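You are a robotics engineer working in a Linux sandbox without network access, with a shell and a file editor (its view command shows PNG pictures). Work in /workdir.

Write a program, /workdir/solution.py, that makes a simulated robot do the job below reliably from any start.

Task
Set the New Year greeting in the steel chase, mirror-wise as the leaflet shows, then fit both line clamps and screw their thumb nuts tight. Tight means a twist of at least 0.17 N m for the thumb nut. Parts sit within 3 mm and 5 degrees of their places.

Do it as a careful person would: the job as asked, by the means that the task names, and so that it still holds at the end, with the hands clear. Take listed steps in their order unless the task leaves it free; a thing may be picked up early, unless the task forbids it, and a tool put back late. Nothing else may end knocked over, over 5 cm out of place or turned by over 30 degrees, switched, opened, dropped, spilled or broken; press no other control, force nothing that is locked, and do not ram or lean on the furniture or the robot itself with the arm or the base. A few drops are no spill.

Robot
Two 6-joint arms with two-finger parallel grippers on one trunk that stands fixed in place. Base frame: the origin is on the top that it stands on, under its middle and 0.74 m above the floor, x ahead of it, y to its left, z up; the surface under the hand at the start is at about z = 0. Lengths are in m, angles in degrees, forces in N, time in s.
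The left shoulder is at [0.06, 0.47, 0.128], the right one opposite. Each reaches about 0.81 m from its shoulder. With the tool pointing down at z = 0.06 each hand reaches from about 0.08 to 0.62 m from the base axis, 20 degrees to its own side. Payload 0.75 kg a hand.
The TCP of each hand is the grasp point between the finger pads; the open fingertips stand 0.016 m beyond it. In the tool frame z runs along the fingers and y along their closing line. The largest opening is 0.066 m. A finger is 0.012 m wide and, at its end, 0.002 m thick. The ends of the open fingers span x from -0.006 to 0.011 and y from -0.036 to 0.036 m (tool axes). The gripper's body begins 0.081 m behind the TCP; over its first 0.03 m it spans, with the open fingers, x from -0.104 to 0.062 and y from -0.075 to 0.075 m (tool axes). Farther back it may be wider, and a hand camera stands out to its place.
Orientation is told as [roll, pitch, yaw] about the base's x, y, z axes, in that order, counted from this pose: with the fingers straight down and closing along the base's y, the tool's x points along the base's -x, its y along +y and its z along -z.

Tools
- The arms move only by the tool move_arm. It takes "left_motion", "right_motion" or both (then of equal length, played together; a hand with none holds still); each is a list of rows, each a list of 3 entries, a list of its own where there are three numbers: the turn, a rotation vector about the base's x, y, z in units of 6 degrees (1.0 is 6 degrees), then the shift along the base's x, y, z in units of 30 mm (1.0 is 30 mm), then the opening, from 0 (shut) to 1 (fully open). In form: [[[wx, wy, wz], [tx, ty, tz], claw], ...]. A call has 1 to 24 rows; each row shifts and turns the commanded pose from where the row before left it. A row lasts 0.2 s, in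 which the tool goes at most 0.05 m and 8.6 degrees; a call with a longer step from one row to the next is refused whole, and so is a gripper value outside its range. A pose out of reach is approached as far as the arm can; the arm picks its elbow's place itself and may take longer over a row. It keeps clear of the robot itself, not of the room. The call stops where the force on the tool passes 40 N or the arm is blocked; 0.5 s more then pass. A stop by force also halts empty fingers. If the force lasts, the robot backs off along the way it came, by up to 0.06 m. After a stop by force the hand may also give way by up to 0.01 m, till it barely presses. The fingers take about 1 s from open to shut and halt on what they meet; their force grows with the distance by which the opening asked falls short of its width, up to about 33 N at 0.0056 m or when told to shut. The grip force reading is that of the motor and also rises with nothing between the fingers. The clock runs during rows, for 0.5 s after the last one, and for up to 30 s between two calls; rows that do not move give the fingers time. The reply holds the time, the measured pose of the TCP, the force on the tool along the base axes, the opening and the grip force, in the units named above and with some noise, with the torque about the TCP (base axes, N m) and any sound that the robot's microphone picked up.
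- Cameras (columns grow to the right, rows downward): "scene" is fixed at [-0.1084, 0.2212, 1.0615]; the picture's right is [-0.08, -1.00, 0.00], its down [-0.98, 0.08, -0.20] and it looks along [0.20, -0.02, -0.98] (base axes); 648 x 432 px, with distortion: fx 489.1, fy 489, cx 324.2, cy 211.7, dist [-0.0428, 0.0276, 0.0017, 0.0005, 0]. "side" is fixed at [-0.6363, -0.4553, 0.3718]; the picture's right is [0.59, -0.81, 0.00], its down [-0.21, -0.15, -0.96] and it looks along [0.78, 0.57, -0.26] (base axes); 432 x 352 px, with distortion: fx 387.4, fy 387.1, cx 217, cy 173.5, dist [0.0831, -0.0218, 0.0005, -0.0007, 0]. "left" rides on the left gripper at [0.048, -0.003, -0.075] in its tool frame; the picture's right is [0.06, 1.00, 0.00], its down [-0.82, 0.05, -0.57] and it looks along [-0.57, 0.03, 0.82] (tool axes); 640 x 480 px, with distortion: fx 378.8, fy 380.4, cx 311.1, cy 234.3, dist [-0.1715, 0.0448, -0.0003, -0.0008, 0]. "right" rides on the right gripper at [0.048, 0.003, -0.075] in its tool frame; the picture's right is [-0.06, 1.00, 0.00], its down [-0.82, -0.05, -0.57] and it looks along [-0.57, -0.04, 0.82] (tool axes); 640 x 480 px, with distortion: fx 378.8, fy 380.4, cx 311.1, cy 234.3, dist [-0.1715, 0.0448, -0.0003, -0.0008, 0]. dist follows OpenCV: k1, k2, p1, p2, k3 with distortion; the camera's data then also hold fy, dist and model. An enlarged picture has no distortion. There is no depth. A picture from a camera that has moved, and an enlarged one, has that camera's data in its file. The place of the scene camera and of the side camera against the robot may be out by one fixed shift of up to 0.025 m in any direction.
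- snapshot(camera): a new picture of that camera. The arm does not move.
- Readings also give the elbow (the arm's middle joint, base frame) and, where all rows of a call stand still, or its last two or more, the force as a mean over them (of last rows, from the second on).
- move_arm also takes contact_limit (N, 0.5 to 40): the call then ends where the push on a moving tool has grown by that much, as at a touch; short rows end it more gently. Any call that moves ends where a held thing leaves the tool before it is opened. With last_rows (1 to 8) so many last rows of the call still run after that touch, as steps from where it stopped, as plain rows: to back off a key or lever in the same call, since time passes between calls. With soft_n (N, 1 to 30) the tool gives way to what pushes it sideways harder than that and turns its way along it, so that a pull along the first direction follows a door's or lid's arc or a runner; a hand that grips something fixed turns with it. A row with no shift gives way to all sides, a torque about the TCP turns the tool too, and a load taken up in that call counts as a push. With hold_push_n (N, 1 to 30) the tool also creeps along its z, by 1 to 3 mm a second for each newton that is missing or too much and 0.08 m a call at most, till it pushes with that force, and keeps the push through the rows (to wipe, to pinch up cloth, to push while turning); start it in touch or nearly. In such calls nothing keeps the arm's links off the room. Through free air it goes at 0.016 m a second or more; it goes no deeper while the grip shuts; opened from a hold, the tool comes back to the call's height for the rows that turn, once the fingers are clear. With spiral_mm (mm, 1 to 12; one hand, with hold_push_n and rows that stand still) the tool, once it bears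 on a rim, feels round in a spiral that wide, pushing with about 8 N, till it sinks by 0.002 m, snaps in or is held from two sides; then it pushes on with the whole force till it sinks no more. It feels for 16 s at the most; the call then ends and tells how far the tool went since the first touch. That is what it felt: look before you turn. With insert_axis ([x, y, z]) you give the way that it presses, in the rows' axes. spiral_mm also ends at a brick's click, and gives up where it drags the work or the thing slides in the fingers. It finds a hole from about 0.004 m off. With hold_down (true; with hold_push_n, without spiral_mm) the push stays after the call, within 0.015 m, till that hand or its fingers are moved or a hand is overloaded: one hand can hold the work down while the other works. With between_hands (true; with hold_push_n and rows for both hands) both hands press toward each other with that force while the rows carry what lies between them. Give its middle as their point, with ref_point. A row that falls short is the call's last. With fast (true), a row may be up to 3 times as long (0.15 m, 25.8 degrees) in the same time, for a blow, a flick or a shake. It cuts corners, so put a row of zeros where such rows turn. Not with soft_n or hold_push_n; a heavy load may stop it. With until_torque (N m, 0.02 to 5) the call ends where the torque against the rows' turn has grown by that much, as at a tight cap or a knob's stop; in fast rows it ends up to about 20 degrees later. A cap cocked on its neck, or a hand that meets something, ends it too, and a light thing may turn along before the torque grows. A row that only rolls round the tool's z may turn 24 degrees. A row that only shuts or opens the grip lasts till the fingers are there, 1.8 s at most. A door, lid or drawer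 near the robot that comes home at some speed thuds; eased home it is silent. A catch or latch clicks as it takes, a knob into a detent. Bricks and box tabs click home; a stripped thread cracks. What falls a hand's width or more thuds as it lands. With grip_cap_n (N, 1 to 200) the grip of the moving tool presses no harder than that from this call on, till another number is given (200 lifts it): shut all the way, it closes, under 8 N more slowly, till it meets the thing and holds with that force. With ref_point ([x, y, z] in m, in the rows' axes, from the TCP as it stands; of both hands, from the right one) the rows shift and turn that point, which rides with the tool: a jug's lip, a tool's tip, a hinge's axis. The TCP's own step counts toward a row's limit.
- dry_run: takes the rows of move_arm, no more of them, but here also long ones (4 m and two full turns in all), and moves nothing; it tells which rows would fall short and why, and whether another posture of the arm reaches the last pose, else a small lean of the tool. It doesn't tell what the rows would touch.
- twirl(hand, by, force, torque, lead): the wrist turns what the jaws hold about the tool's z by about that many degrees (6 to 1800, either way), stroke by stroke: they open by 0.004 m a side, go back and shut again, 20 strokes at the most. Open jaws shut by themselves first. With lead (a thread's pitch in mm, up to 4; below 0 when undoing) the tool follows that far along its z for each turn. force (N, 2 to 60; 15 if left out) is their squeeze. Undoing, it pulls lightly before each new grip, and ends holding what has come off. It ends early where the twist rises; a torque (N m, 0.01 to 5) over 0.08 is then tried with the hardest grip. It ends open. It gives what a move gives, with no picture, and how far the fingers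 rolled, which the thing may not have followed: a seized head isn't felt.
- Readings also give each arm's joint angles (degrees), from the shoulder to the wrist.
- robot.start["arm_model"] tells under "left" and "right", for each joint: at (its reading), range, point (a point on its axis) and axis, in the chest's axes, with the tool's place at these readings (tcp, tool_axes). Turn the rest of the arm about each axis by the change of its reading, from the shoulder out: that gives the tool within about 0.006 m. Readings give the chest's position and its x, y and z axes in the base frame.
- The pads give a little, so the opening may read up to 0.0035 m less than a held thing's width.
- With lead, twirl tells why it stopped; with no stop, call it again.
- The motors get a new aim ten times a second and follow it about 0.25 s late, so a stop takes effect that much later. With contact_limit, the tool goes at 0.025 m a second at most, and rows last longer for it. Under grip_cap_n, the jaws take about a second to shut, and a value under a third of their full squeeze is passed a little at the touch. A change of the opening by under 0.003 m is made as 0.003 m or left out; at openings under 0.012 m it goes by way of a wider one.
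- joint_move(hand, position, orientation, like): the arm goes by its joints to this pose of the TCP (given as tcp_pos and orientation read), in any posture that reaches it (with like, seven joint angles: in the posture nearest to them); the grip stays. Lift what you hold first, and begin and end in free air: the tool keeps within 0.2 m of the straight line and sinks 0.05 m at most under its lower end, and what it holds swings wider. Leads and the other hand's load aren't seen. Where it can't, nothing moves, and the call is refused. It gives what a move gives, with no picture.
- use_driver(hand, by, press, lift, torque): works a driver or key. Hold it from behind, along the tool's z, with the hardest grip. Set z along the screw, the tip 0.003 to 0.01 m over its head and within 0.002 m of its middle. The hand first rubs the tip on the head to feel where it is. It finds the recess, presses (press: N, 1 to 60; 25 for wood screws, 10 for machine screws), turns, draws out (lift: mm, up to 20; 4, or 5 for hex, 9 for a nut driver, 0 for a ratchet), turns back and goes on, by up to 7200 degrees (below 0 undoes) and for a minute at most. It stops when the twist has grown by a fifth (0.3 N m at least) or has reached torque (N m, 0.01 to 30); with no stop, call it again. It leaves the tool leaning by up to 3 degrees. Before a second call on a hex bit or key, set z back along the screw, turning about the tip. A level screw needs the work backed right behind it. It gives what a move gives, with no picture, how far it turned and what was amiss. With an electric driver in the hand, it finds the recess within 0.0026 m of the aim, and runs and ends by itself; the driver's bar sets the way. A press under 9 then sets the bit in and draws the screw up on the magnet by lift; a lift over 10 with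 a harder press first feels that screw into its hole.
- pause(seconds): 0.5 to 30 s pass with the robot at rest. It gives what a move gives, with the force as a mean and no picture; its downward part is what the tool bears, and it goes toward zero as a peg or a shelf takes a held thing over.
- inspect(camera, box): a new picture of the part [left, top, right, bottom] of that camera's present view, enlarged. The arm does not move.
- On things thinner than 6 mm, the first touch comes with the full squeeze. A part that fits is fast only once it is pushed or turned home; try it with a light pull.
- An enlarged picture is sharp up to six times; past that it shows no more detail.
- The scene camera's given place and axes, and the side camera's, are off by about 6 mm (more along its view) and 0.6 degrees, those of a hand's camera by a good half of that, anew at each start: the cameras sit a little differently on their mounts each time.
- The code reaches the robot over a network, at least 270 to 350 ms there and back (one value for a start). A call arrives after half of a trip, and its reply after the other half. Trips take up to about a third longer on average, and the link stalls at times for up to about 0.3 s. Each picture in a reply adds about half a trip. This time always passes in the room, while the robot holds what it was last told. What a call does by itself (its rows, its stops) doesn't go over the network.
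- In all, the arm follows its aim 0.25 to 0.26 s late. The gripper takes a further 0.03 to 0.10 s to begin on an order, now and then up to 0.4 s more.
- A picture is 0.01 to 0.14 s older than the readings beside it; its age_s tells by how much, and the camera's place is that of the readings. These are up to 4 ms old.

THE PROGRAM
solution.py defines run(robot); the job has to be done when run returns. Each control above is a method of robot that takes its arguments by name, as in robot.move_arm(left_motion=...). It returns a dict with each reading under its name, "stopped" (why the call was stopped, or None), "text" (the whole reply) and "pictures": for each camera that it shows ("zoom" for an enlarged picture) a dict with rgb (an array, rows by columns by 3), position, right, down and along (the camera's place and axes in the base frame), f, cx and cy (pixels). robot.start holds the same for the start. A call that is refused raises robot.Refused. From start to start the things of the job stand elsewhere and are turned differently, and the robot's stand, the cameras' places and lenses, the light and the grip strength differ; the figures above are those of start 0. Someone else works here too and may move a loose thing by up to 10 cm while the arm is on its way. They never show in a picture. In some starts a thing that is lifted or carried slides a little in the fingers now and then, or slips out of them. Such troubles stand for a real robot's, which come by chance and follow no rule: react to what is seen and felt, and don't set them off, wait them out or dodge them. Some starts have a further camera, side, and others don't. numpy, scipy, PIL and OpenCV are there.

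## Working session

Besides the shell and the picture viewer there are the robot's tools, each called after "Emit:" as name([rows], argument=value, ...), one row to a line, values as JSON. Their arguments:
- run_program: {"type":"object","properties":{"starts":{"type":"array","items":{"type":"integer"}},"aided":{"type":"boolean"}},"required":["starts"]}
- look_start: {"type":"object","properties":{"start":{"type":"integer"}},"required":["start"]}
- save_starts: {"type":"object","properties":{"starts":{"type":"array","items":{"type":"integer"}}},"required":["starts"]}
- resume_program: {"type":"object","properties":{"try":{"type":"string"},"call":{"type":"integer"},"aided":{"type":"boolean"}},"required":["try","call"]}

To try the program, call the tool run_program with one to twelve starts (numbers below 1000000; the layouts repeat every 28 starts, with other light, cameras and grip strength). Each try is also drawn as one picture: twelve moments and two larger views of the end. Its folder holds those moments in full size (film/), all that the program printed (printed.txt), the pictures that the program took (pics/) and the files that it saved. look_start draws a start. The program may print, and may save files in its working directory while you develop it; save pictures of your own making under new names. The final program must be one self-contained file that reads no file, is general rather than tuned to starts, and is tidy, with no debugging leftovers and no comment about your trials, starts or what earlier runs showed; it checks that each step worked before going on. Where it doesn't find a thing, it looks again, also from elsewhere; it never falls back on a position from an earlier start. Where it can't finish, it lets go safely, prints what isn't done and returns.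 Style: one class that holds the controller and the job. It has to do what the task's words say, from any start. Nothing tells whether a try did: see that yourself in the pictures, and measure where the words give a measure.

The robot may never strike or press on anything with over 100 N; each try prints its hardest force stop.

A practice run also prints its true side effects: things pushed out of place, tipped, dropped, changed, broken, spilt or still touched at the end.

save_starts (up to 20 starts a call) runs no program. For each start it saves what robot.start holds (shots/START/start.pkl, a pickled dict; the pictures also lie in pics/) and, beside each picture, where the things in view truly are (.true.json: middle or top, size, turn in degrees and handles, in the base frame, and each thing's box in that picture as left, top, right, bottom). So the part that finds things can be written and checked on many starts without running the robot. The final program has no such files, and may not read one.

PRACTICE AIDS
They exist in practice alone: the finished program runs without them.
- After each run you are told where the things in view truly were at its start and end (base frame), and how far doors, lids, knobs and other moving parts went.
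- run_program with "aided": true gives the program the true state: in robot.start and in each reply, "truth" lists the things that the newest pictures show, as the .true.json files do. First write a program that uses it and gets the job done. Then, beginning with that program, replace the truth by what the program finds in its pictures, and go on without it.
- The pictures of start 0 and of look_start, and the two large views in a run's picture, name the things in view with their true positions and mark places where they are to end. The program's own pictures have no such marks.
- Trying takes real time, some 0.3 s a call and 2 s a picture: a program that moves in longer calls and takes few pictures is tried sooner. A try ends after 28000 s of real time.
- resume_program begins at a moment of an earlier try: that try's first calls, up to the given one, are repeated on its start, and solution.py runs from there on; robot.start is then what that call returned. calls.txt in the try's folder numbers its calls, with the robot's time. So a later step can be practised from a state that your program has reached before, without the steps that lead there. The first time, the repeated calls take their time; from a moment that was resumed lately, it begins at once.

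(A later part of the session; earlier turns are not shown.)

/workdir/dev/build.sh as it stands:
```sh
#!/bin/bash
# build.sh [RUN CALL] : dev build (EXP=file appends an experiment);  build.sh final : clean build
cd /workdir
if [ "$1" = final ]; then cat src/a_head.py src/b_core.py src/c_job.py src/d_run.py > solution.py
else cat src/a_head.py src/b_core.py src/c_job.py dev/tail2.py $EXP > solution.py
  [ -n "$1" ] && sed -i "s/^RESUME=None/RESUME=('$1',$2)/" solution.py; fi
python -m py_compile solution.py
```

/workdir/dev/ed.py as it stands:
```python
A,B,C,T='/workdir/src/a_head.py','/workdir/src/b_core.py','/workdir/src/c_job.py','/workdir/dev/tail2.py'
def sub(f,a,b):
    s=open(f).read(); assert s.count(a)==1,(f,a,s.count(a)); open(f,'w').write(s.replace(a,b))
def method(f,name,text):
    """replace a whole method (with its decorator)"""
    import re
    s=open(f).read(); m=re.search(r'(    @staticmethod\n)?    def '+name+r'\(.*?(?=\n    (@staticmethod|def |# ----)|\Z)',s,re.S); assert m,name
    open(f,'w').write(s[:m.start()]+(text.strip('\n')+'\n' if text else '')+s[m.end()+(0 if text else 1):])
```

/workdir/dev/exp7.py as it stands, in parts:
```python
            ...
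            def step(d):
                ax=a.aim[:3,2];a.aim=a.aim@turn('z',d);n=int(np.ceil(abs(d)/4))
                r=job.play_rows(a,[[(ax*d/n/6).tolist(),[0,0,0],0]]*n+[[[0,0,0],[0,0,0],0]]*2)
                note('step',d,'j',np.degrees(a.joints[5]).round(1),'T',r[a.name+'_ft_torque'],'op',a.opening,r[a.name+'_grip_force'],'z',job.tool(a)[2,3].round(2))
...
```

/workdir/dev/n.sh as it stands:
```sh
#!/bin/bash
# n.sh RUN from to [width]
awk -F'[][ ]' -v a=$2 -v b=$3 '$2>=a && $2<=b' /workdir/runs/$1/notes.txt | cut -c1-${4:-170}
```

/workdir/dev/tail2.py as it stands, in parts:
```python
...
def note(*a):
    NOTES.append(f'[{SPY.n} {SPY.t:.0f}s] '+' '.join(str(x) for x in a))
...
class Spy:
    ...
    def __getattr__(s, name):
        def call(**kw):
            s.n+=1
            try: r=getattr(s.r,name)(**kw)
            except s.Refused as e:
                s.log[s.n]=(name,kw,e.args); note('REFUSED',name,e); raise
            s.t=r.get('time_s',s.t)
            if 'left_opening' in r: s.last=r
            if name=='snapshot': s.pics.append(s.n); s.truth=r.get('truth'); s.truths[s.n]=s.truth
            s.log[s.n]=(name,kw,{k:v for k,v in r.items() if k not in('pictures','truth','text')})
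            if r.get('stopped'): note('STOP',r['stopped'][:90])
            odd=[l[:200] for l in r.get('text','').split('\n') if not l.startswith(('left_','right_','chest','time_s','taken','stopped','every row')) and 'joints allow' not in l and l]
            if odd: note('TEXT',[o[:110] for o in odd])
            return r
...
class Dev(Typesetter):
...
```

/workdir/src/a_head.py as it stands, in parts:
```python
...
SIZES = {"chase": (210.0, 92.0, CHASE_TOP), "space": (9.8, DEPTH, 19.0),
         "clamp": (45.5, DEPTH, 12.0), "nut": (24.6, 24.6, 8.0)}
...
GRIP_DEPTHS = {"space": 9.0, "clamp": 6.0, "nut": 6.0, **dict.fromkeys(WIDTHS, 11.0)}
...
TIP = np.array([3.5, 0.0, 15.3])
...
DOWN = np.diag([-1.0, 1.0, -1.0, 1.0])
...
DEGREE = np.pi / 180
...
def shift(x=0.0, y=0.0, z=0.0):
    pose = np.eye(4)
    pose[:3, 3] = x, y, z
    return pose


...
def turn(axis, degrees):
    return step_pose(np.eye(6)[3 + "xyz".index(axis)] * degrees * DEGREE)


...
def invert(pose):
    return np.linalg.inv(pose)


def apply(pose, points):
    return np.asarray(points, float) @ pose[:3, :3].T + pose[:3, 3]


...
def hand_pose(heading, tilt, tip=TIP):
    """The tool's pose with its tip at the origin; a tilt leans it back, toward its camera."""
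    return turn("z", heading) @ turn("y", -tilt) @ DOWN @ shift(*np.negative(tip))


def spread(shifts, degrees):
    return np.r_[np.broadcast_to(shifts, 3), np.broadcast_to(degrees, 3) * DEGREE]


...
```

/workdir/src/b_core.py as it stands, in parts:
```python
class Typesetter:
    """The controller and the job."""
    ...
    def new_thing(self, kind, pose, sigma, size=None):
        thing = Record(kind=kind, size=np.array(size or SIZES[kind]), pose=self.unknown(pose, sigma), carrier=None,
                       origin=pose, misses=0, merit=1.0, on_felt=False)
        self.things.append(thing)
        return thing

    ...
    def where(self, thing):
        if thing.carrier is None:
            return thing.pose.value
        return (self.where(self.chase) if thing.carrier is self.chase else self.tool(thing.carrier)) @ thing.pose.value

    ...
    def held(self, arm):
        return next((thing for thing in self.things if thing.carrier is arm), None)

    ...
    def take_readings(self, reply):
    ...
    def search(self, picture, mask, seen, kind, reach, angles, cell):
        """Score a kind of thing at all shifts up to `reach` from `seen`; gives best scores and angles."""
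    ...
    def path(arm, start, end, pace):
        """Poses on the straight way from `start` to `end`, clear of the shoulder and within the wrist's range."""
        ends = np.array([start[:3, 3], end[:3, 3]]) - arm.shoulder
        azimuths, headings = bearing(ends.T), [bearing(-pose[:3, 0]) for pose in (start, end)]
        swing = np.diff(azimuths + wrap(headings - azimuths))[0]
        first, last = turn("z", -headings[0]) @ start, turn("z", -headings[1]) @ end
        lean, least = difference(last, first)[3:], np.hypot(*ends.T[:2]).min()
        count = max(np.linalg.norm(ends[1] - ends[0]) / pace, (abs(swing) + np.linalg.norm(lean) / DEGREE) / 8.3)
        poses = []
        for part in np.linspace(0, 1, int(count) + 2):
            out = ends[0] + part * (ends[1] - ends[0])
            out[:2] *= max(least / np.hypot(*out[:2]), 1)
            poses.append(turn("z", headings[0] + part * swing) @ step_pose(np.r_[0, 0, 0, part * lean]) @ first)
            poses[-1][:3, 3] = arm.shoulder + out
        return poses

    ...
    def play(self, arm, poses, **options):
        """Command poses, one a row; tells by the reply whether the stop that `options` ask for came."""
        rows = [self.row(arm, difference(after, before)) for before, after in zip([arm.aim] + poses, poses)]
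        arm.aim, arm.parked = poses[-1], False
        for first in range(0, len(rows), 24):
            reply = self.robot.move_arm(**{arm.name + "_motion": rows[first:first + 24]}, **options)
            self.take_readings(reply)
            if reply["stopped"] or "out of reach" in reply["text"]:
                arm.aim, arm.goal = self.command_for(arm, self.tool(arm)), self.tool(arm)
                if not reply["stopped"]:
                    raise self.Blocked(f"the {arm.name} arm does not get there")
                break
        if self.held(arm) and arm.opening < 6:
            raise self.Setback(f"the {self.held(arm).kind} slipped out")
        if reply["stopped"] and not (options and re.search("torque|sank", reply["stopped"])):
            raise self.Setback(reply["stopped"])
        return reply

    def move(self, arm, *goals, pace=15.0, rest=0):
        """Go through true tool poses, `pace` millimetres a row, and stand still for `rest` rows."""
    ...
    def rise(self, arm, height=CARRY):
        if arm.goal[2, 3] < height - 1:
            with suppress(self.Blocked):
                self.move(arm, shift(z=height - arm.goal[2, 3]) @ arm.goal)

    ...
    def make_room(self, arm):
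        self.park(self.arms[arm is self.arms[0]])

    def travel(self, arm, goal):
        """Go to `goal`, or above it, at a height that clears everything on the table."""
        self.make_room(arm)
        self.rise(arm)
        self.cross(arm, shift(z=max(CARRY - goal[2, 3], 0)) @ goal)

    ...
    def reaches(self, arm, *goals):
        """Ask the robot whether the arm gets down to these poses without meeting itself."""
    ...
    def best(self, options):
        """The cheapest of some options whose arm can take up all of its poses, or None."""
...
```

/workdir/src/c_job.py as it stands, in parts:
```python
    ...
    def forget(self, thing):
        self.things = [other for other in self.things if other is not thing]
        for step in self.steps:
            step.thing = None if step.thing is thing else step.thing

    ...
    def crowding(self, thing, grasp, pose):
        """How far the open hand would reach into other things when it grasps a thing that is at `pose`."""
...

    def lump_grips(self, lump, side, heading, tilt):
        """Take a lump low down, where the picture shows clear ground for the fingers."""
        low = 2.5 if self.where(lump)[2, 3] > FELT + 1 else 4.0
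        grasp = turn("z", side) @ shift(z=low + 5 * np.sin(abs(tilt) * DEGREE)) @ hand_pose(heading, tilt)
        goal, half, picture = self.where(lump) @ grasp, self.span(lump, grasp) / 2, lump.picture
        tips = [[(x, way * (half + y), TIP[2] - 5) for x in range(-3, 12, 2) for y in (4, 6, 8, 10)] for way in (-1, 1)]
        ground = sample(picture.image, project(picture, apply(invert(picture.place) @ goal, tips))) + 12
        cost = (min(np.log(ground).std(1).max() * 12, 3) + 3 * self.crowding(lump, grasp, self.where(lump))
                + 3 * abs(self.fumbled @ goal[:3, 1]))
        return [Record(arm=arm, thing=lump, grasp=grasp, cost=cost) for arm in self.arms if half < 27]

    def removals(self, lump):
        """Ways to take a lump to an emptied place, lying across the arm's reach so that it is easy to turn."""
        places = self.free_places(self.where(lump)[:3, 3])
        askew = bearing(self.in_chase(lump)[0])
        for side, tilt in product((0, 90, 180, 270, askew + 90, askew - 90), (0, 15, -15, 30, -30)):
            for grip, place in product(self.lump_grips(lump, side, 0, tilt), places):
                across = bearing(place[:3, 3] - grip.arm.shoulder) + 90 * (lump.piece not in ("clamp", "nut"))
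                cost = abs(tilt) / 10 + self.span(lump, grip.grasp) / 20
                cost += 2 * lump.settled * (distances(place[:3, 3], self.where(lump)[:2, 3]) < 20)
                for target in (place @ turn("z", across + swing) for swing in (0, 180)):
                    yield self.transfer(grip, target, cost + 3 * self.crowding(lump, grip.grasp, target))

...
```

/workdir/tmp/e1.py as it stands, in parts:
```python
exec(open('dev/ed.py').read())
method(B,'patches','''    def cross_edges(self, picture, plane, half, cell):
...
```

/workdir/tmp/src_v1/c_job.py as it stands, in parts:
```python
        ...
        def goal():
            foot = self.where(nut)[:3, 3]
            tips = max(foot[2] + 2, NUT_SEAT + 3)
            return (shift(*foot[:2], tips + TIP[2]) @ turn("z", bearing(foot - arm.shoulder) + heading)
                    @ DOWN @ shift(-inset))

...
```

View /workdir/tmp/m.png

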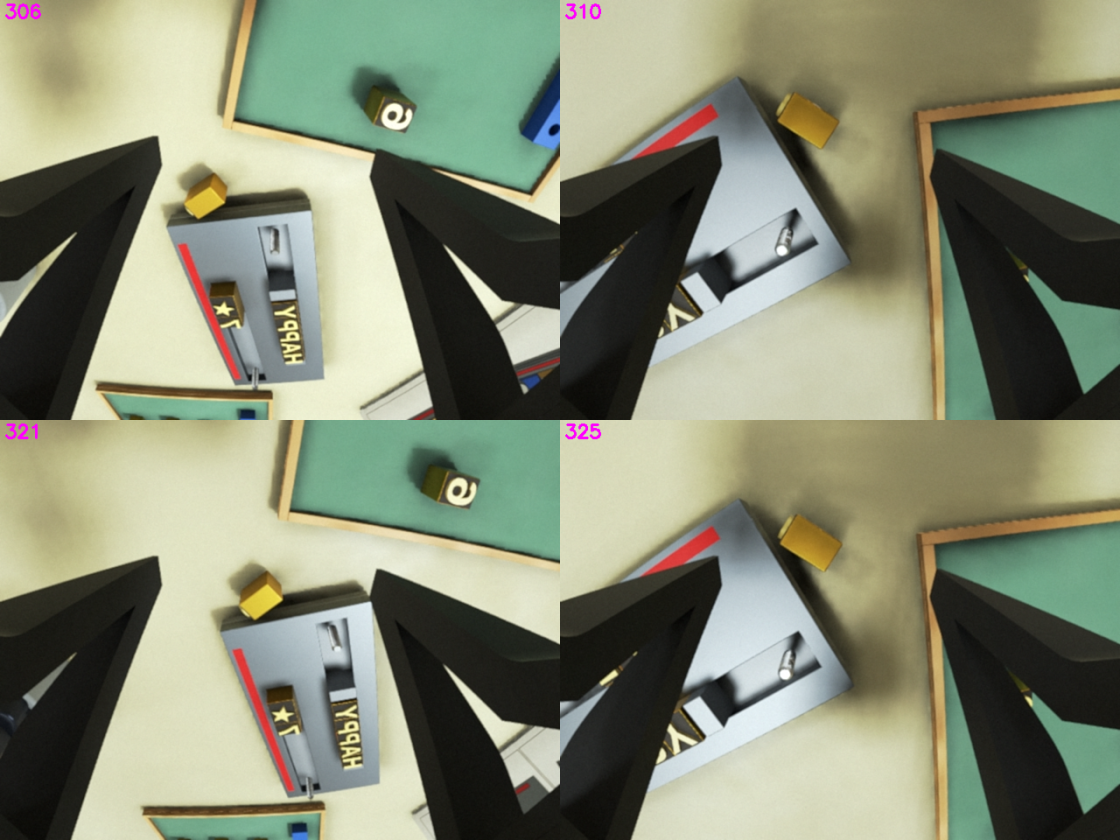

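```bash
cd /workdir; cat > dev/tilts.py <<'E'
import glob,re,collections,sys
import numpy as np
S=collections.defaultdict(list)
for f in sorted(sum((glob.glob(f'runs/{r}_*/notes.txt') for r in sys.argv[1:]),[])):
    txt=open(f).read()
    for blk in re.split(r'\n(?=\[\d+ \d+s\] STEP)',txt)[1:]:
        st=int(re.search(r'STEP (\d+)',blk)[1])
        P=re.findall(r'plan \w+ (\S+) cost (\S+) head (\S+) tilt (\S+)',blk)
        if st>12 or not P or P[-1][0]=='lump' or 'above' not in blk: continue
        k,c,h,t=P[-1];way=1 if st<7 else -1
        tow=round(float(t)*np.cos(np.radians(float(h)))*way)
        sunk=re.search(r'sunk/(\d)',blk);rel=re.findall(r'release .* F \[(.*)\]',blk)
        F=abs(float(rel[-1].replace('-',' -').split()[0])) if rel else np.nan
        S[(st in(0,7),tow)].append((sunk and sunk[1]!='1','SETBACK' in blk[blk.index('above'):],F,f[5:-10]+':'+str(st)))
for k in sorted(S):
    v=S[k];print('first' if k[0] else 'later','toward',k[1],'n',len(v),'spiral',sum(bool(x[0]) for x in v),'setback',sum(x[1] for x in v),'F',np.nanpercentile([x[2] for x in v],[50,90]).round(),[x[3] for x in v if x[0] or x[1]][:7])
E
python dev/tilts.py 029 033 034 037 039 041; dev/n.sh 041_start1043 146 175 170 | grep -v "track chase\|spot"; dev/n.sh 041_start1042 320 350 170 | grep -v "track chase\|spot"
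```

```text
later toward -32 n 10 spiral 1 setback 0 F [13. 20.] ['041_start1062:1']
later toward -24 n 10 spiral 1 setback 0 F [12. 14.] ['034_start1006:4']
later toward -16 n 24 spiral 0 setback 0 F [14. 15.] []
later toward -8 n 50 spiral 2 setback 1 F [13. 16.] ['033_start24:2', '037_start1013:1', '039_start1028:6']
later toward 0 n 583 spiral 27 setback 5 F [12. 16.] ['029_start25:2', '029_start37:5', '033_start22:5', '033_start23:3', '033_start23:5', '033_start23:11', '034_start1005:5']
later toward 8 n 27 spiral 0 setback 1 F [14. 18.] ['037_start1018:6']
later toward 16 n 23 spiral 2 setback 1 F [16. 21.] ['034_start1011:6', '041_start1041:4']
later toward 24 n 2 spiral 0 setback 0 F [21. 23.] []
later toward 32 n 12 spiral 2 setback 3 F [18. 26.] ['034_start1006:12', '041_start1034:11', '041_start1090:11']
first toward -8 n 8 spiral 0 setback 0 F [14. 20.] []
first toward 0 n 127 spiral 6 setback 1 F [12. 16.] ['033_start18:0', '034_start1001:7', '034_start18:0', '037_start1021:0', '037_start1023:0', '041_start1038:0']
[148 214s]    track P  OK sh 0.96 vis 1.00 like 0.98 surp 0.7 [-0.5  0.  -1.5 -0.  -0.  -0. ]
[150 216s]    track P  OK sh 0.97 vis 1.00 like 0.98 surp 0.9 [-0.6 -0.1 -1.2  0.  -0.  -0.1]
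[151 218s]   arrive [ 0.5 -0.6  0.4] calls 1
[152 218s]    track P  OK sh 0.98 vis 1.00 like 0.98 surp 0.5 [-0.3  0.1 -0.7 -0.  -0.   0.1]
[153 220s]   picked [-0.7  0.  -1.1] op 16.9 N 33.5
[157 226s]    track P held OK sh 0.85 vis 0.70 like 0.98 surp 0.4 [ 0.1  0.  -0.2 -0.1 -0.4  0. ]
[159 228s]    track P held OK sh 0.87 vis 0.70 like 0.98 surp 0.2 [ 0.1  0.   0.  -0.  -0.2  0. ]
[160 230s]   above [-6.8 21.1 21.1  0.1  0.1  0. ] err [-0.5  0.1  1.1] F [-6.2  2.4  2.7] op 16.9
[162 249s] TEXT ['the right tool went since the first touch: [0.0001, 0.0016, -0.0002]']
[164 252s] SETBACK the P does not go in
[164 252s]   sunk/4 [-8.9 20.3 36.7 -0.6 -0.6  0.4] err [ -0.9  -0.9 -12. ] F [-16.    5.5  -1.8] op 16.9
[164 252s] STEP 3 P
[167 254s]    track P held OK sh 0.82 vis 0.70 like 0.97 surp 0.9 [-0.2  0.  -0.1 -0.  -0.4 -0. ]
[169 256s]    track P held OK sh 0.84 vis 0.72 like 0.97 surp 0.3 [-0.   0.  -0.1 -0.  -0.2 -0. ]
[170 258s]   above [-8.3 21.4 23.6 -0.   0.3  0. ] err [-1.9  0.4  3.6] F [-1.7  1.5  3.7] op 16.9
[171 260s]   sunk/1 [-6.2 21.   7.9 -0.1 -0.2  0. ] err [-0.1  0.1 -2.6] F [-3.   0.9  5.3] op 16.9
[173 262s]   release [-1.  20.5  8.1  0.1  0.4  0. ] err [-0.8 -0.5  0.1] F [-17.5   6.   -0.1] op 16.9
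[320 430s]   release [ -7.9 -20.6   8.1   0.1  -0.1  -0. ] err [0.9 0.3 0.1] F [ 7.7  3.4 -1.9] op 16.8
[323 432s]    track 2  OK sh 0.99 vis 1.00 like 0.94 surp 0.5 [ 0.1  0.2 -0.5  0.   0.1 -0.3]
[323 432s]   PLACED 2 [-0.1  0.2 -0.   0.   0.1 -0.3] chase [192.9  44.  -98.6]
[323 432s] STEP 10 0
[327 440s]  plan right 0 cost 1.0 head 180 tilt 0 [ -27.7 -237.5]
[328 440s] REFUSED move_arm row 6 steps farther than a row can; nothing moved
[328 440s] STEP 10 0
[329 440s]  plan right 0 cost 0.8 head 180 tilt 0 [ -27.7 -237.5]
[333 447s] SETBACK the right arm fell short
[333 447s] STEP 10 0
[334 447s]  plan right 0 cost 0.8 head 180 tilt 0 [ -27.7 -237.5]
[337 450s]    track 0  OK sh 0.94 vis 1.00 like 0.96 surp 0.3 [-0.3  0.  -0.9  0.  -0.  -0.2]
[339 452s]    track 0  OK sh 0.96 vis 1.00 like 0.97 surp 0.5 [-0.2 -0.1 -0.6  0.  -0.  -0.1]
[340 454s]   arrive [-0.8  0.3 -0.4] calls 1
[341 454s]    track 0  OK sh 0.89 vis 1.00 like 0.98 surp 0.3 [ 0.2 -0.   0.3  0.  -0.   0. ]
[342 456s]   picked [ 0.4  0.  -0.4] op 16.8 N 33.0
[346 462s]    track 0 held OK sh 0.82 vis 0.76 like 0.96 surp 0.4 [ 0.2  0.1 -0.3 -0.   0.1  0. ]
[348 463s]    track 0 held OK sh 0.91 vis 0.76 like 0.96 surp 0.1 [-0.   0.  -0.1  0.  -0.   0. ]
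[349 465s]   above [ 12.  -20.7  19.2   0.2  -0.3   0.1] err [ 0.8  0.2 -0.9] F [-3.  -0.3  4. ] op 16.8
[350 467s]   sunk/1 [ 11.7 -21.2   9.3  -0.   -0.3   0. ] err [ 0.5 -0.2 -1.2] F [-4.8 -0.3  3.3] op 16.8
```

```bash
cd /workdir; mkdir -p tmp/src_v8; cp src/*.py tmp/src_v8/; cat > dev/lumpmc.py <<'E'
import sys,pickle,time;sys.path.insert(0,'/workdir/dev')
D=sys.argv[1]
exec(''.join(open(f'{D}/{n}.py').read() for n in('a_head','b_core','c_job')))
np.set_printoptions(precision=1,suppress=True,linewidth=200)
L=pickle.load(open('/workdir/runs/041_start1040/log.pkl','rb'))
job=Typesetter.__new__(Typesetter);vars(job).update(pickle.loads(L['saves'][302]));job.reaches=lambda *a:True
rng=np.random.default_rng(1);out=[];t0=time.time()
C=job.where(job.chase)
pic=Record(image=np.full((48,64,3),100,np.float32),dist=(0,)*5,focal=np.array([1.,1]),centre=np.array([32.,24]),place=shift(200,0,500)@DOWN)
for i in range(24):
    a=rng.uniform(0,180);size=(23,rng.choice([12.9,17.7]),18.);ext=np.abs(turn('z',a)[:2,:2])@size[:2]/2+rng.uniform(0,3)
    p=(-(105+ext[0]),rng.uniform(-46,46)) if i%2 else (rng.uniform(-100,100),46+ext[1])
    lump=job.new_thing('lump',C@shift(*p)@turn('z',a),spread(2,3),size);lump.piece,lump.settled,lump.picture='2',False,pic
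    o=job.best(job.removals(lump))
    out.append((o.cost,job.crowding(lump,o.grasp,job.where(lump))) if o else (99,9));job.forget(lump)
print(np.array(out).T,(time.time()-t0)/24)
E
python - <<'E'
exec(open('dev/ed.py').read())
sub(C,'''    def lump_grips(self, lump, side, heading, tilt):''','''    def lump_grips(self, lump, side, heading, tilt, aside=0.0):''')
sub(C,'''turn("z", side) @ shift(z=low + 5 * np.sin(abs(tilt) * DEGREE)) @ hand_pose(heading, tilt)''','''turn("z", side) @ shift(aside, 0, low + 5 * np.sin(abs(tilt) * DEGREE)) @ hand_pose(heading, tilt)''')
sub(C,'''+ 3 * abs(self.fumbled @ goal[:3, 1]))''','''+ 3 * abs(self.fumbled @ goal[:3, 1]) + abs(aside) / 3)''')
sub(C,'''        for side, tilt in product((0, 90, 180, 270, askew + 90, askew - 90), (0, 15, -15, 30, -30)):
            for grip, place in product(self.lump_grips(lump, side, 0, tilt), places):
''','''        for start, side, tilt in product((0, askew), (0, 90, 180, 270), (0, 15, -15, 30, -30)):
            grips = [self.lump_grips(lump, start + side, 0, tilt, aside) for aside in (0, 4, -4)]
            for grip, place in product(min(grips, key=lambda grips: sum(grip.cost for grip in grips)), places):
''')
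method(C,'grasp','''
    @staticmethod
    def grasp(step, heading, tilt, room):
        """The tool's pose in the frame of a piece, with the fingers `room` away from its neighbour in the line."""
        width, _, top = SIZES[step.kind]
        depth, away = GRIP_DEPTHS[step.kind], -step.line.way
        overhang = max(.7 * depth * np.tan(tilt * DEGREE) * np.cos(heading * DEGREE) * away, 0)
        along = 6.0 if step.kind == "clamp" else away * np.clip(6 + room + overhang - width / 2, 0, width / 2 + 1)
        corner = 5 * np.sin(abs(tilt) * DEGREE) * (step.kind == "clamp")
        tip = (0, 0, TIP[2]) if step.kind == "nut" else TIP
        return shift(along, 0, top - depth + corner) @ hand_pose(heading, tilt, tip)
''')
sub(B,'''        count = max(np.linalg.norm(ends[1] - ends[0]) / pace, (abs(swing) + np.linalg.norm(lean) / DEGREE) / 8.3)
''','''        length = np.linalg.norm(ends[1] - ends[0]) * least / np.hypot(*np.linspace(*ends).T[:2]).min()
        count = max(length / pace, (abs(swing) + np.linalg.norm(lean) / DEGREE) / 8.3)
''')
sub(B,'''        arm.aim, arm.parked = poses[-1], False
''','')
sub(B,'''            self.take_readings(reply)
            if reply["stopped"] or''','''            arm.aim, arm.parked = poses[:first + 24][-1], False
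            self.take_readings(reply)
            if reply["stopped"] or''')
E
(python dev/lumpmc.py tmp/src_v8 > tmp/o1.txt &); python dev/lumpmc.py src; cat tmp/o1.txt
```

```text
[[2.6 1.4 1.1 1.2 1.2 1.2 2.9 1.3 1.3 1.4 1.3 0.6 0.9 1.2 1.3 1.4 1.4 1.4 1.2 1.4 1.3 1.3 1.3 1.4]
 [0.  0.  0.  0.  0.  0.  0.  0.  0.  0.  0.  0.  0.  0.  0.  0.  0.  0.  0.  0.  0.  0.  0.  0. ]] 0.9397146701812744
[[ 2.6 12.5  1.1  1.2  1.2  8.4  2.9 12.6  1.3  3.8  1.3  0.6  0.9  1.2  1.3  8.7  1.4 99.   1.2  5.   1.3 99.   1.3  8. ]
 [ 0.   3.8  0.   0.   0.   2.6  0.   4.   0.   0.9  0.   0.   0.   0.   0.   2.6  0.   9.   0.   1.3  0.   9.   0.   2.4]] 0.6883688867092133
```

```bash
cd /workdir; cat > dev/exp18.py <<'E'
# forced drops right beside the chase's walls; nuts are only started
LIMIT=40
_approach=Dev.approach
DROPPED=set()
def approach(self,arm,place,clear):
    seed=int(abs(self.robot.start['pictures']['scene']['f'])*1000)%100000
    chosen=set(np.random.default_rng(seed).permutation(17)[:6].tolist())-{11}
    rng=np.random.default_rng(seed+self.done*7+1)
    if self.done in chosen and self.done not in DROPPED:
        DROPPED.add(self.done);self.make_room(arm);th=self.held(arm);C=self.where(self.chase)
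        a=apply(invert(C),th.origin[:3,3]);b=place[:3,3]
        for t in np.linspace(1,0,200):
            p=a+t*(b-a)
            if (np.abs(p[:2])>np.array([105,46])+th.size[:2].max()/2+6).any(): break
        target=apply(C,(p[0],p[1],rng.uniform(25,50)))
        goal=turn('z',rng.uniform(-15,15))@turn('x',rng.uniform(-12,12))@arm.goal
        goal[:3,3]+=target-(goal@th.pose.value)[:3,3]
        if self.reaches(arm,goal):
            self.travel(arm,goal);self.move(arm,goal);self.grip(arm,arm.opening+14);note('DROP',th.kind,p[:2]);self.rise(arm)
            self.grip(arm,0)
    _approach(self,arm,place,clear)
Dev.approach=approach
Dev.screw_nut=lambda self,nut:None
E
sed -i "s/'stopped','every row'))/'stopped','every row','stops so far'))/" dev/tail2.py; EXP=dev/exp18.py dev/build.sh
```

```text
(no output)
```

Emit:
run_program(starts=[1118,1146,1068,1045,1046,1047,1048,1049], aided=true)

```text
start 1118: the program ran to its end; ended at 3175 s after 1825 calls; force stops 0; side effects: none; picture: runs/042_start1118/film.png
truly, at the start (base frame, m): steel type chase middle [0.367, 0.065, 0.015], turned 95.0 degrees; blank spacer middle [0.312, 0.313, 0.017], turned 75.0 degrees; letter h type middle [0.389, -0.266, 0.019], turned 112.0 degrees; letter a type middle [0.463, -0.181, 0.019], turned 112.0 degrees; letter p type middle [0.36, 0.3, 0.019], turned 75.0 degrees; letter p type middle [0.528, -0.21, 0.019], turned 112.0 degrees; letter y type middle [0.397, -0.151, 0.019], turned 112.0 degrees; blank spacer middle [0.49, -0.114, 0.017], turned 112.0 degrees; line clamp middle [0.361, -0.196, 0.013], turned 112.0 degrees; star type middle [0.374, 0.35, 0.019], turned 75.0 degrees; figure two type middle [0.325, 0.363, 0.019], turned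 75.0 degrees; figure nought type middle [0.435, 0.388, 0.019], turned 75.0 degrees; figure two type middle [0.509, -0.162, 0.019], turned 112.0 degrees; figure seven type middle [0.409, 0.287, 0.019], turned 75.0 degrees; star type middle [0.482, -0.229, 0.019], turned 112.0 degrees; line clamp middle [0.271, 0.352, 0.013], turned 75.0 degrees
truly, at the end (base frame, m): steel type chase middle [0.367, 0.065, 0.015], turned 95.0 degrees; blank spacer middle [0.343, 0.109, 0.018], turned 95.0 degrees; letter h type middle [0.343, 0.096, 0.02], turned 95.0 degrees; letter a type middle [0.345, 0.079, 0.02], turned 95.0 degrees; letter p type middle [0.347, 0.063, 0.02], turned 95.0 degrees; letter p type middle [0.347, 0.048, 0.02], turned 95.0 degrees; letter y type middle [0.349, 0.033, 0.02], turned 95.0 degrees; blank spacer middle [0.421, -0.05, 0.01], turned 105.0 degrees; line clamp middle [0.361, -0.196, 0.013], turned 112.0 degrees; star type middle [0.374, 0.35, 0.019], turned 75.0 degrees; figure two type middle [0.325, 0.363, 0.019], turned 75.0 degrees; figure nought type middle [0.435, 0.388, 0.019], turned 75.0 degrees; figure two type middle [0.509, -0.162, 0.019], turned 112.0 degrees; figure seven type middle [0.409, 0.287, 0.019], turned 75.0 degrees; star type middle [0.482, -0.229, 0.019], turned 112.0 degrees; line clamp middle [0.271, 0.352, 0.013], turned 75.0 degrees
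Stopped (not to be found: space). Not done: space of the line HAPPY, star of the line 2027, 7 of the line 2027, 2 of the line 2027, 0 of the line 2027, 2 of the line 2027, star of the line 2027, clamp of the line HAPPY, clamp of the line 2027, nut of the line HAPPY, nut of the line 2027
worst [318.7 163.    0. ]
cpu 911 setbacks 8 ['1049:not to be found: space', '1267:the left arm fell short', '1821:not to be found: space', '1821:not to be found: space']

start 1146: the program ran to its end; ended at 1342 s after 988 calls; force stops 0; side effects: none; picture: runs/042_start1146/film.png
truly, at the start (base frame, m): steel type chase middle [0.367, 0.065, 0.015], turned 95.0 degrees; blank spacer middle [0.312, 0.313, 0.017], turned 75.0 degrees; letter h type middle [0.389, -0.266, 0.019], turned 112.0 degrees; letter a type middle [0.463, -0.181, 0.019], turned 112.0 degrees; letter p type middle [0.36, 0.3, 0.019], turned 75.0 degrees; letter p type middle [0.528, -0.21, 0.019], turned 112.0 degrees; letter y type middle [0.397, -0.151, 0.019], turned 112.0 degrees; blank spacer middle [0.49, -0.114, 0.017], turned 112.0 degrees; line clamp middle [0.361, -0.196, 0.013], turned 112.0 degrees; star type middle [0.374, 0.35, 0.019], turned 75.0 degrees; figure two type middle [0.325, 0.363, 0.019], turned 75.0 degrees; figure nought type middle [0.435, 0.388, 0.019], turned 75.0 degrees; figure two type middle [0.509, -0.162, 0.019], turned 112.0 degrees; figure seven type middle [0.409, 0.287, 0.019], turned 75.0 degrees; star type middle [0.482, -0.229, 0.019], turned 112.0 degrees; line clamp middle [0.271, 0.352, 0.013], turned 75.0 degrees
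truly, at the end (base frame, m): steel type chase middle [0.364, 0.064, 0.015], turned 93.0 degrees; blank spacer middle [0.34, 0.108, 0.018], turned -87.0 degrees; letter h type middle [0.341, 0.095, 0.02], turned 93.0 degrees; letter a type middle [0.342, 0.078, 0.02], turned 93.0 degrees; letter p type middle [0.343, 0.062, 0.02], turned 93.0 degrees; letter p type middle [0.344, 0.047, 0.02], turned 93.0 degrees; letter y type middle [0.345, 0.032, 0.02], turned 93.0 degrees; blank spacer middle [0.346, 0.019, 0.018], turned -87.0 degrees; line clamp middle [0.347, -0.011, 0.014], turned -87.0 degrees; star type middle [0.387, 0.025, 0.02], turned 93.0 degrees; figure two type middle [0.385, 0.056, 0.02], turned 93.0 degrees; figure nought type middle [0.384, 0.07, 0.02], turned 93.0 degrees; figure two type middle [0.384, 0.084, 0.02], turned 93.0 degrees; figure seven type middle [0.386, 0.043, 0.02], turned 93.0 degrees; star type middle [0.382, 0.102, 0.02], turned 93.0 degrees; line clamp middle [0.38, 0.138, 0.014], turned 93.0 degrees
The greeting is set, both clamps are fitted and both nuts are tight.
worst [  1.8 180.  180. ]
cpu 143 setbacks 9 ['402:the space is not where it was', '861:the chase was lost from sight']

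start 1068: the program ran to its end; ended at 1524 s after 1033 calls; force stops 0; side effects: none; picture: runs/042_start1068/film.png
truly, at the start (base frame, m): steel type chase middle [0.237, 0.043, 0.015], turned -56.0 degrees; blank spacer middle [0.253, -0.158, 0.017], turned -65.0 degrees; letter h type middle [0.297, 0.351, 0.019], turned -78.0 degrees; letter a type middle [0.21, 0.279, 0.019], turned -78.0 degrees; letter p type middle [0.208, -0.179, 0.019], turned -65.0 degrees; letter p type middle [0.151, 0.319, 0.019], turned -78.0 degrees; letter y type middle [0.27, 0.239, 0.019], turned -78.0 degrees; blank spacer middle [0.173, 0.217, 0.017], turned -78.0 degrees; line clamp middle [0.313, 0.278, 0.013], turned -78.0 degrees; star type middle [0.23, -0.226, 0.019], turned -65.0 degrees; figure two type middle [0.275, -0.205, 0.019], turned -65.0 degrees; figure nought type middle [0.207, -0.294, 0.019], turned -65.0 degrees; figure two type middle [0.162, 0.268, 0.019], turned -78.0 degrees; figure seven type middle [0.163, -0.2, 0.019], turned -65.0 degrees; star type middle [0.199, 0.33, 0.019], turned -78.0 degrees; line clamp middle [0.31, -0.161, 0.013], turned -65.0 degrees
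truly, at the end (base frame, m): steel type chase middle [0.238, 0.043, 0.015], turned -57.0 degrees; blank spacer middle [0.232, 0.091, 0.018], turned -57.0 degrees; letter h type middle [0.274, 0.027, 0.02], turned -57.0 degrees; letter a type middle [0.264, 0.042, 0.02], turned -57.0 degrees; letter p type middle [0.247, 0.067, 0.02], turned -57.0 degrees; letter p type middle [0.255, 0.055, 0.02], turned -57.0 degrees; letter y type middle [0.239, 0.08, 0.02], turned -57.0 degrees; blank spacer middle [0.281, 0.016, 0.018], turned -57.0 degrees; line clamp middle [0.216, 0.115, 0.014], turned 123.0 degrees; star type middle [0.241, 0.0, 0.02], turned -57.0 degrees; figure two type middle [0.231, 0.015, 0.02], turned -57.0 degrees; figure nought type middle [0.224, 0.027, 0.02], turned -57.0 degrees; figure two type middle [0.216, 0.038, 0.02], turned -57.0 degrees; figure seven type middle [0.209, 0.049, 0.02], turned -57.0 degrees; star type middle [0.199, 0.064, 0.02], turned -57.0 degrees; line clamp middle [0.261, -0.03, 0.014], turned -57.0 degrees
The greeting is set, both clamps are fitted and both nuts are tight.
worst [1.4 0.  0. ]
cpu 153 setbacks 10 ['216:the H has been moved', '383:the P does not go in', '403:the Y is not where it was', '452:the right arm does not get there']

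start 1045: the program ran to its end; ended at 2417 s after 1388 calls; force stops 0; side effects: none; picture: runs/042_start1045/film.png
truly, at the start (base frame, m): steel type chase middle [0.159, 0.067, 0.015], turned -124.0 degrees; blank spacer middle [0.247, -0.156, 0.017], turned -95.0 degrees; letter h type middle [0.327, 0.371, 0.019], turned -90.0 degrees; letter a type middle [0.226, 0.319, 0.019], turned -90.0 degrees; letter p type middle [0.197, -0.151, 0.019], turned -95.0 degrees; letter p type middle [0.177, 0.371, 0.019], turned -90.0 degrees; letter y type middle [0.276, 0.267, 0.019], turned -90.0 degrees; blank spacer middle [0.176, 0.267, 0.017], turned -90.0 degrees; line clamp middle [0.326, 0.296, 0.013], turned -90.0 degrees; star type middle [0.193, -0.203, 0.019], turned -95.0 degrees; figure two type middle [0.243, -0.207, 0.019], turned -95.0 degrees; figure nought type middle [0.138, -0.25, 0.019], turned -95.0 degrees; figure two type middle [0.176, 0.319, 0.019], turned -90.0 degrees; figure seven type middle [0.148, -0.147, 0.019], turned -95.0 degrees; star type middle [0.227, 0.371, 0.019], turned -90.0 degrees; line clamp middle [0.295, -0.188, 0.013], turned -95.0 degrees
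truly, at the end (base frame, m): steel type chase middle [0.159, 0.067, 0.015], turned -124.0 degrees; blank spacer middle [0.247, -0.156, 0.017], turned -95.0 degrees; letter h type middle [0.327, 0.371, 0.019], turned -90.0 degrees; letter a type middle [0.226, 0.319, 0.019], turned -90.0 degrees; letter p type middle [0.197, -0.151, 0.019], turned -95.0 degrees; letter p type middle [0.177, 0.371, 0.019], turned -90.0 degrees; letter y type middle [0.276, 0.267, 0.019], turned -90.0 degrees; blank spacer middle [0.178, 0.219, 0.01], turned 98.0 degrees; line clamp middle [0.326, 0.296, 0.013], turned -90.0 degrees; star type middle [0.193, -0.203, 0.019], turned -95.0 degrees; figure two type middle [0.243, -0.207, 0.019], turned -95.0 degrees; figure nought type middle [0.138, -0.25, 0.019], turned -95.0 degrees; figure two type middle [0.176, 0.319, 0.019], turned -90.0 degrees; figure seven type middle [0.148, -0.147, 0.019], turned -95.0 degrees; star type middle [0.227, 0.371, 0.019], turned -90.0 degrees; line clamp middle [0.295, -0.188, 0.013], turned -95.0 degrees
Stopped (not to be found: space). Not done: space of the line HAPPY, H of the line HAPPY, A of the line HAPPY, P of the line HAPPY, P of the line HAPPY, Y of the line HAPPY, space of the line HAPPY, star of the line 2027, 7 of the line 2027, 2 of the line 2027, 0 of the line 2027, 2 of the line 2027, star of the line 2027, clamp of the line HAPPY, clamp of the line 2027, nut of the line HAPPY, nut of the line 2027
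worst [381.8 146.  180. ]
cpu 810 setbacks 12 ['219:the right arm does not get there', '416:the right arm does not get there', '428:the right arm does not get there', '744:not to be found: space', '866:the right arm does not get there', '869:the right arm does not get there', '1349:the right arm does not get there', '1352:the right arm does not get there']

start 1046: the program ran to its end; ended at 3295 s after 2180 calls; force stops 0; side effects: none; picture: runs/042_start1046/film.png
truly, at the start (base frame, m): steel type chase middle [0.129, 0.009, 0.015], turned -80.0 degrees; blank spacer middle [0.2, -0.188, 0.017], turned -103.0 degrees; letter h type middle [0.185, 0.326, 0.019], turned -90.0 degrees; letter a type middle [0.085, 0.274, 0.019], turned -90.0 degrees; letter p type middle [0.151, -0.177, 0.019], turned -103.0 degrees; letter p type middle [0.035, 0.326, 0.019], turned -90.0 degrees; letter y type middle [0.135, 0.222, 0.019], turned -90.0 degrees; blank spacer middle [0.035, 0.222, 0.017], turned -90.0 degrees; line clamp middle [0.185, 0.251, 0.013], turned -90.0 degrees; star type middle [0.139, -0.227, 0.019], turned -103.0 degrees; figure two type middle [0.188, -0.239, 0.019], turned -103.0 degrees; figure nought type middle [0.078, -0.267, 0.019], turned -103.0 degrees; figure two type middle [0.035, 0.274, 0.019], turned -90.0 degrees; figure seven type middle [0.102, -0.165, 0.019], turned -103.0 degrees; star type middle [0.085, 0.326, 0.019], turned -90.0 degrees; line clamp middle [0.242, -0.227, 0.013], turned -103.0 degrees
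truly, at the end (base frame, m): steel type chase middle [0.129, 0.009, 0.015], turned -80.0 degrees; blank spacer middle [0.158, -0.033, 0.018], turned -80.0 degrees; letter h type middle [0.156, -0.019, 0.02], turned -80.0 degrees; letter a type middle [0.153, -0.002, 0.02], turned -80.0 degrees; letter p type middle [0.15, 0.013, 0.02], turned -80.0 degrees; letter p type middle [0.147, 0.028, 0.02], turned -80.0 degrees; letter y type middle [0.145, 0.043, 0.02], turned -80.0 degrees; blank spacer middle [0.143, 0.056, 0.018], turned -80.0 degrees; line clamp middle [0.138, 0.085, 0.014], turned 99.0 degrees; star type middle [0.102, 0.045, 0.02], turned -80.0 degrees; figure two type middle [0.107, 0.014, 0.02], turned -80.0 degrees; figure nought type middle [0.11, 0.0, 0.02], turned -80.0 degrees; figure two type middle [0.112, -0.014, 0.02], turned -80.0 degrees; figure seven type middle [0.105, 0.027, 0.02], turned -80.0 degrees; star type middle [0.115, -0.032, 0.02], turned -80.0 degrees; line clamp middle [0.121, -0.067, 0.014], turned -80.0 degrees
Stopped (not to be found: nut). Not done: nut of the line HAPPY, nut of the line 2027
worst [  1.2   1.  180. ]
cpu 745 setbacks 15 ['1504:not to be found: nut', '1560:the left arm does not get there', '1572:the left arm does not get there', '1962:the left arm does not get there', '1965:the left arm does not get there', '2136:the left arm does not get there', '2143:the left arm does not get there', '2176:not to be found: nut']

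start 1047: the program ran to its end; ended at 1419 s after 973 calls; force stops 0; side effects: none; picture: runs/042_start1047/film.png
truly, at the start (base frame, m): steel type chase middle [0.189, 0.022, 0.015], turned -102.0 degrees; blank spacer middle [0.206, -0.163, 0.017], turned -90.0 degrees; letter h type middle [0.225, 0.324, 0.019], turned -80.0 degrees; letter a type middle [0.135, 0.255, 0.019], turned -80.0 degrees; letter p type middle [0.156, -0.163, 0.019], turned -90.0 degrees; letter p type middle [0.077, 0.297, 0.019], turned -80.0 degrees; letter y type middle [0.194, 0.212, 0.019], turned -80.0 degrees; blank spacer middle [0.095, 0.195, 0.017], turned -80.0 degrees; line clamp middle [0.238, 0.25, 0.013], turned -80.0 degrees; star type middle [0.156, -0.215, 0.019], turned -90.0 degrees; figure two type middle [0.206, -0.215, 0.019], turned -90.0 degrees; figure nought type middle [0.105, -0.267, 0.019], turned -90.0 degrees; figure two type middle [0.086, 0.246, 0.019], turned -80.0 degrees; figure seven type middle [0.106, -0.163, 0.019], turned -90.0 degrees; star type middle [0.126, 0.306, 0.019], turned -80.0 degrees; line clamp middle [0.256, -0.191, 0.013], turned -90.0 degrees
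truly, at the end (base frame, m): steel type chase middle [0.188, 0.023, 0.015], turned -101.0 degrees; blank spacer middle [0.2, -0.026, 0.018], turned -101.0 degrees; letter h type middle [0.203, -0.013, 0.02], turned -101.0 degrees; letter a type middle [0.206, 0.004, 0.02], turned -101.0 degrees; letter p type middle [0.209, 0.02, 0.02], turned -101.0 degrees; letter p type middle [0.212, 0.034, 0.02], turned -101.0 degrees; letter y type middle [0.214, 0.049, 0.02], turned -101.0 degrees; blank spacer middle [0.217, 0.062, 0.018], turned -101.0 degrees; line clamp middle [0.222, 0.091, 0.014], turned 80.0 degrees; star type middle [0.16, -0.01, 0.02], turned -101.0 degrees; figure two type middle [0.164, 0.008, 0.02], turned -101.0 degrees; figure nought type middle [0.166, 0.021, 0.02], turned 79.0 degrees; figure two type middle [0.169, 0.035, 0.02], turned -101.0 degrees; figure seven type middle [0.171, 0.048, 0.02], turned -101.0 degrees; star type middle [0.175, 0.066, 0.02], turned -101.0 degrees; line clamp middle [0.154, -0.045, 0.014], turned -101.0 degrees
The greeting is set, both clamps are fitted and both nuts are tight.
worst [  1. 180. 180.]
cpu 128 setbacks 14 ['406:the 2 is not where it was', '606:stopped in row 4 (left hand): the held thing left ', '642:the clamp does not go in', '655:the clamp does not go in', '668:the clamp does not go in', '679:the clamp needs a new grip', '737:the fingers did not take the lump squarely']

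start 1048: the program ran to its end; ended at 3293 s after 2117 calls; force stops 0; side effects: none; picture: runs/042_start1048/film.png
truly, at the start (base frame, m): steel type chase middle [0.179, 0.03, 0.015], turned -70.0 degrees; blank spacer middle [0.161, -0.166, 0.017], turned -63.0 degrees; letter h type middle [0.192, 0.346, 0.019], turned -75.0 degrees; letter a type middle [0.11, 0.269, 0.019], turned -75.0 degrees; letter p type middle [0.116, -0.188, 0.019], turned -63.0 degrees; letter p type middle [0.048, 0.306, 0.019], turned -75.0 degrees; letter y type middle [0.172, 0.232, 0.019], turned -75.0 degrees; blank spacer middle [0.075, 0.206, 0.017], turned -75.0 degrees; line clamp middle [0.212, 0.274, 0.013], turned -75.0 degrees; star type middle [0.139, -0.235, 0.019], turned -63.0 degrees; figure two type middle [0.184, -0.212, 0.019], turned -63.0 degrees; figure nought type middle [0.118, -0.303, 0.019], turned -63.0 degrees; figure two type middle [0.062, 0.256, 0.019], turned -75.0 degrees; figure seven type middle [0.071, -0.211, 0.019], turned -63.0 degrees; star type middle [0.096, 0.319, 0.019], turned -75.0 degrees; line clamp middle [0.218, -0.168, 0.013], turned -63.0 degrees
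truly, at the end (base frame, m): steel type chase middle [0.179, 0.03, 0.015], turned -70.0 degrees; blank spacer middle [0.183, 0.08, 0.018], turned -69.0 degrees; letter h type middle [0.209, 0.007, 0.02], turned -70.0 degrees; letter a type middle [0.204, 0.023, 0.02], turned -70.0 degrees; letter p type middle [0.193, 0.052, 0.02], turned -70.0 degrees; letter p type middle [0.198, 0.038, 0.02], turned -70.0 degrees; letter y type middle [0.188, 0.067, 0.02], turned -70.0 degrees; blank spacer middle [0.214, -0.006, 0.018], turned -70.0 degrees; line clamp middle [0.173, 0.106, 0.014], turned 111.0 degrees; star type middle [0.145, 0.06, 0.02], turned -70.0 degrees; figure two type middle [0.156, 0.031, 0.02], turned -70.0 degrees; figure nought type middle [0.161, 0.018, 0.02], turned -70.0 degrees; figure two type middle [0.166, 0.005, 0.02], turned -69.0 degrees; figure seven type middle [0.152, 0.044, 0.02], turned -70.0 degrees; star type middle [0.172, -0.012, 0.02], turned -69.0 degrees; line clamp middle [0.185, -0.046, 0.014], turned -70.0 degrees
Stopped (not to be found: nut). Not done: nut of the line 2027
worst [  1.4   1.  180. ]
cpu 746 setbacks 15 ['429:no grip takes the Y straight to its place', '1037:the left arm does not get there', '1236:the left arm does not get there', '1277:the left arm does not get there', '1437:not to be found: nut', '1593:the left arm does not get there', '1882:the left arm does not get there', '2022:the right arm does not get there']

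start 1049: the program ran to its end; ended at 1438 s after 989 calls; force stops 0; side effects: none; picture: runs/042_start1049/film.png
truly, at the start (base frame, m): steel type chase middle [0.284, 0.039, 0.015], turned -112.0 degrees; blank spacer middle [0.288, -0.195, 0.017], turned -92.0 degrees; letter h type middle [0.337, 0.323, 0.019], turned -98.0 degrees; letter a type middle [0.231, 0.286, 0.019], turned -98.0 degrees; letter p type middle [0.238, -0.193, 0.019], turned -92.0 degrees; letter p type middle [0.189, 0.345, 0.019], turned -98.0 degrees; letter y type middle [0.273, 0.228, 0.019], turned -98.0 degrees; blank spacer middle [0.174, 0.242, 0.017], turned -98.0 degrees; line clamp middle [0.326, 0.249, 0.013], turned -98.0 degrees; star type middle [0.236, -0.245, 0.019], turned -92.0 degrees; figure two type middle [0.286, -0.247, 0.019], turned -92.0 degrees; figure nought type middle [0.185, -0.296, 0.019], turned -92.0 degrees; figure two type middle [0.181, 0.293, 0.019], turned -98.0 degrees; figure seven type middle [0.188, -0.192, 0.019], turned -92.0 degrees; star type middle [0.238, 0.338, 0.019], turned -98.0 degrees; line clamp middle [0.337, -0.224, 0.013], turned -92.0 degrees
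truly, at the end (base frame, m): steel type chase middle [0.284, 0.039, 0.015], turned -112.0 degrees; blank spacer middle [0.286, -0.011, 0.018], turned 68.0 degrees; letter h type middle [0.291, 0.001, 0.02], turned -112.0 degrees; letter a type middle [0.298, 0.017, 0.02], turned -112.0 degrees; letter p type middle [0.309, 0.045, 0.02], turned -112.0 degrees; letter p type middle [0.304, 0.032, 0.02], turned -112.0 degrees; letter y type middle [0.315, 0.06, 0.02], turned -112.0 degrees; blank spacer middle [0.321, 0.073, 0.018], turned -112.0 degrees; line clamp middle [0.332, 0.099, 0.014], turned 68.0 degrees; star type middle [0.25, 0.012, 0.02], turned -112.0 degrees; figure two type middle [0.258, 0.029, 0.02], turned -112.0 degrees; figure nought type middle [0.262, 0.042, 0.02], turned -112.0 degrees; figure two type middle [0.268, 0.055, 0.02], turned -112.0 degrees; figure seven type middle [0.273, 0.067, 0.02], turned -112.0 degrees; star type middle [0.28, 0.084, 0.02], turned -112.0 degrees; line clamp middle [0.237, -0.02, 0.014], turned -112.0 degrees
The greeting is set, both clamps are fitted and both nuts are tight.
worst [  1.5 180.    0. ]
cpu 133 setbacks 7 ['177:the H is not where it was']
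```

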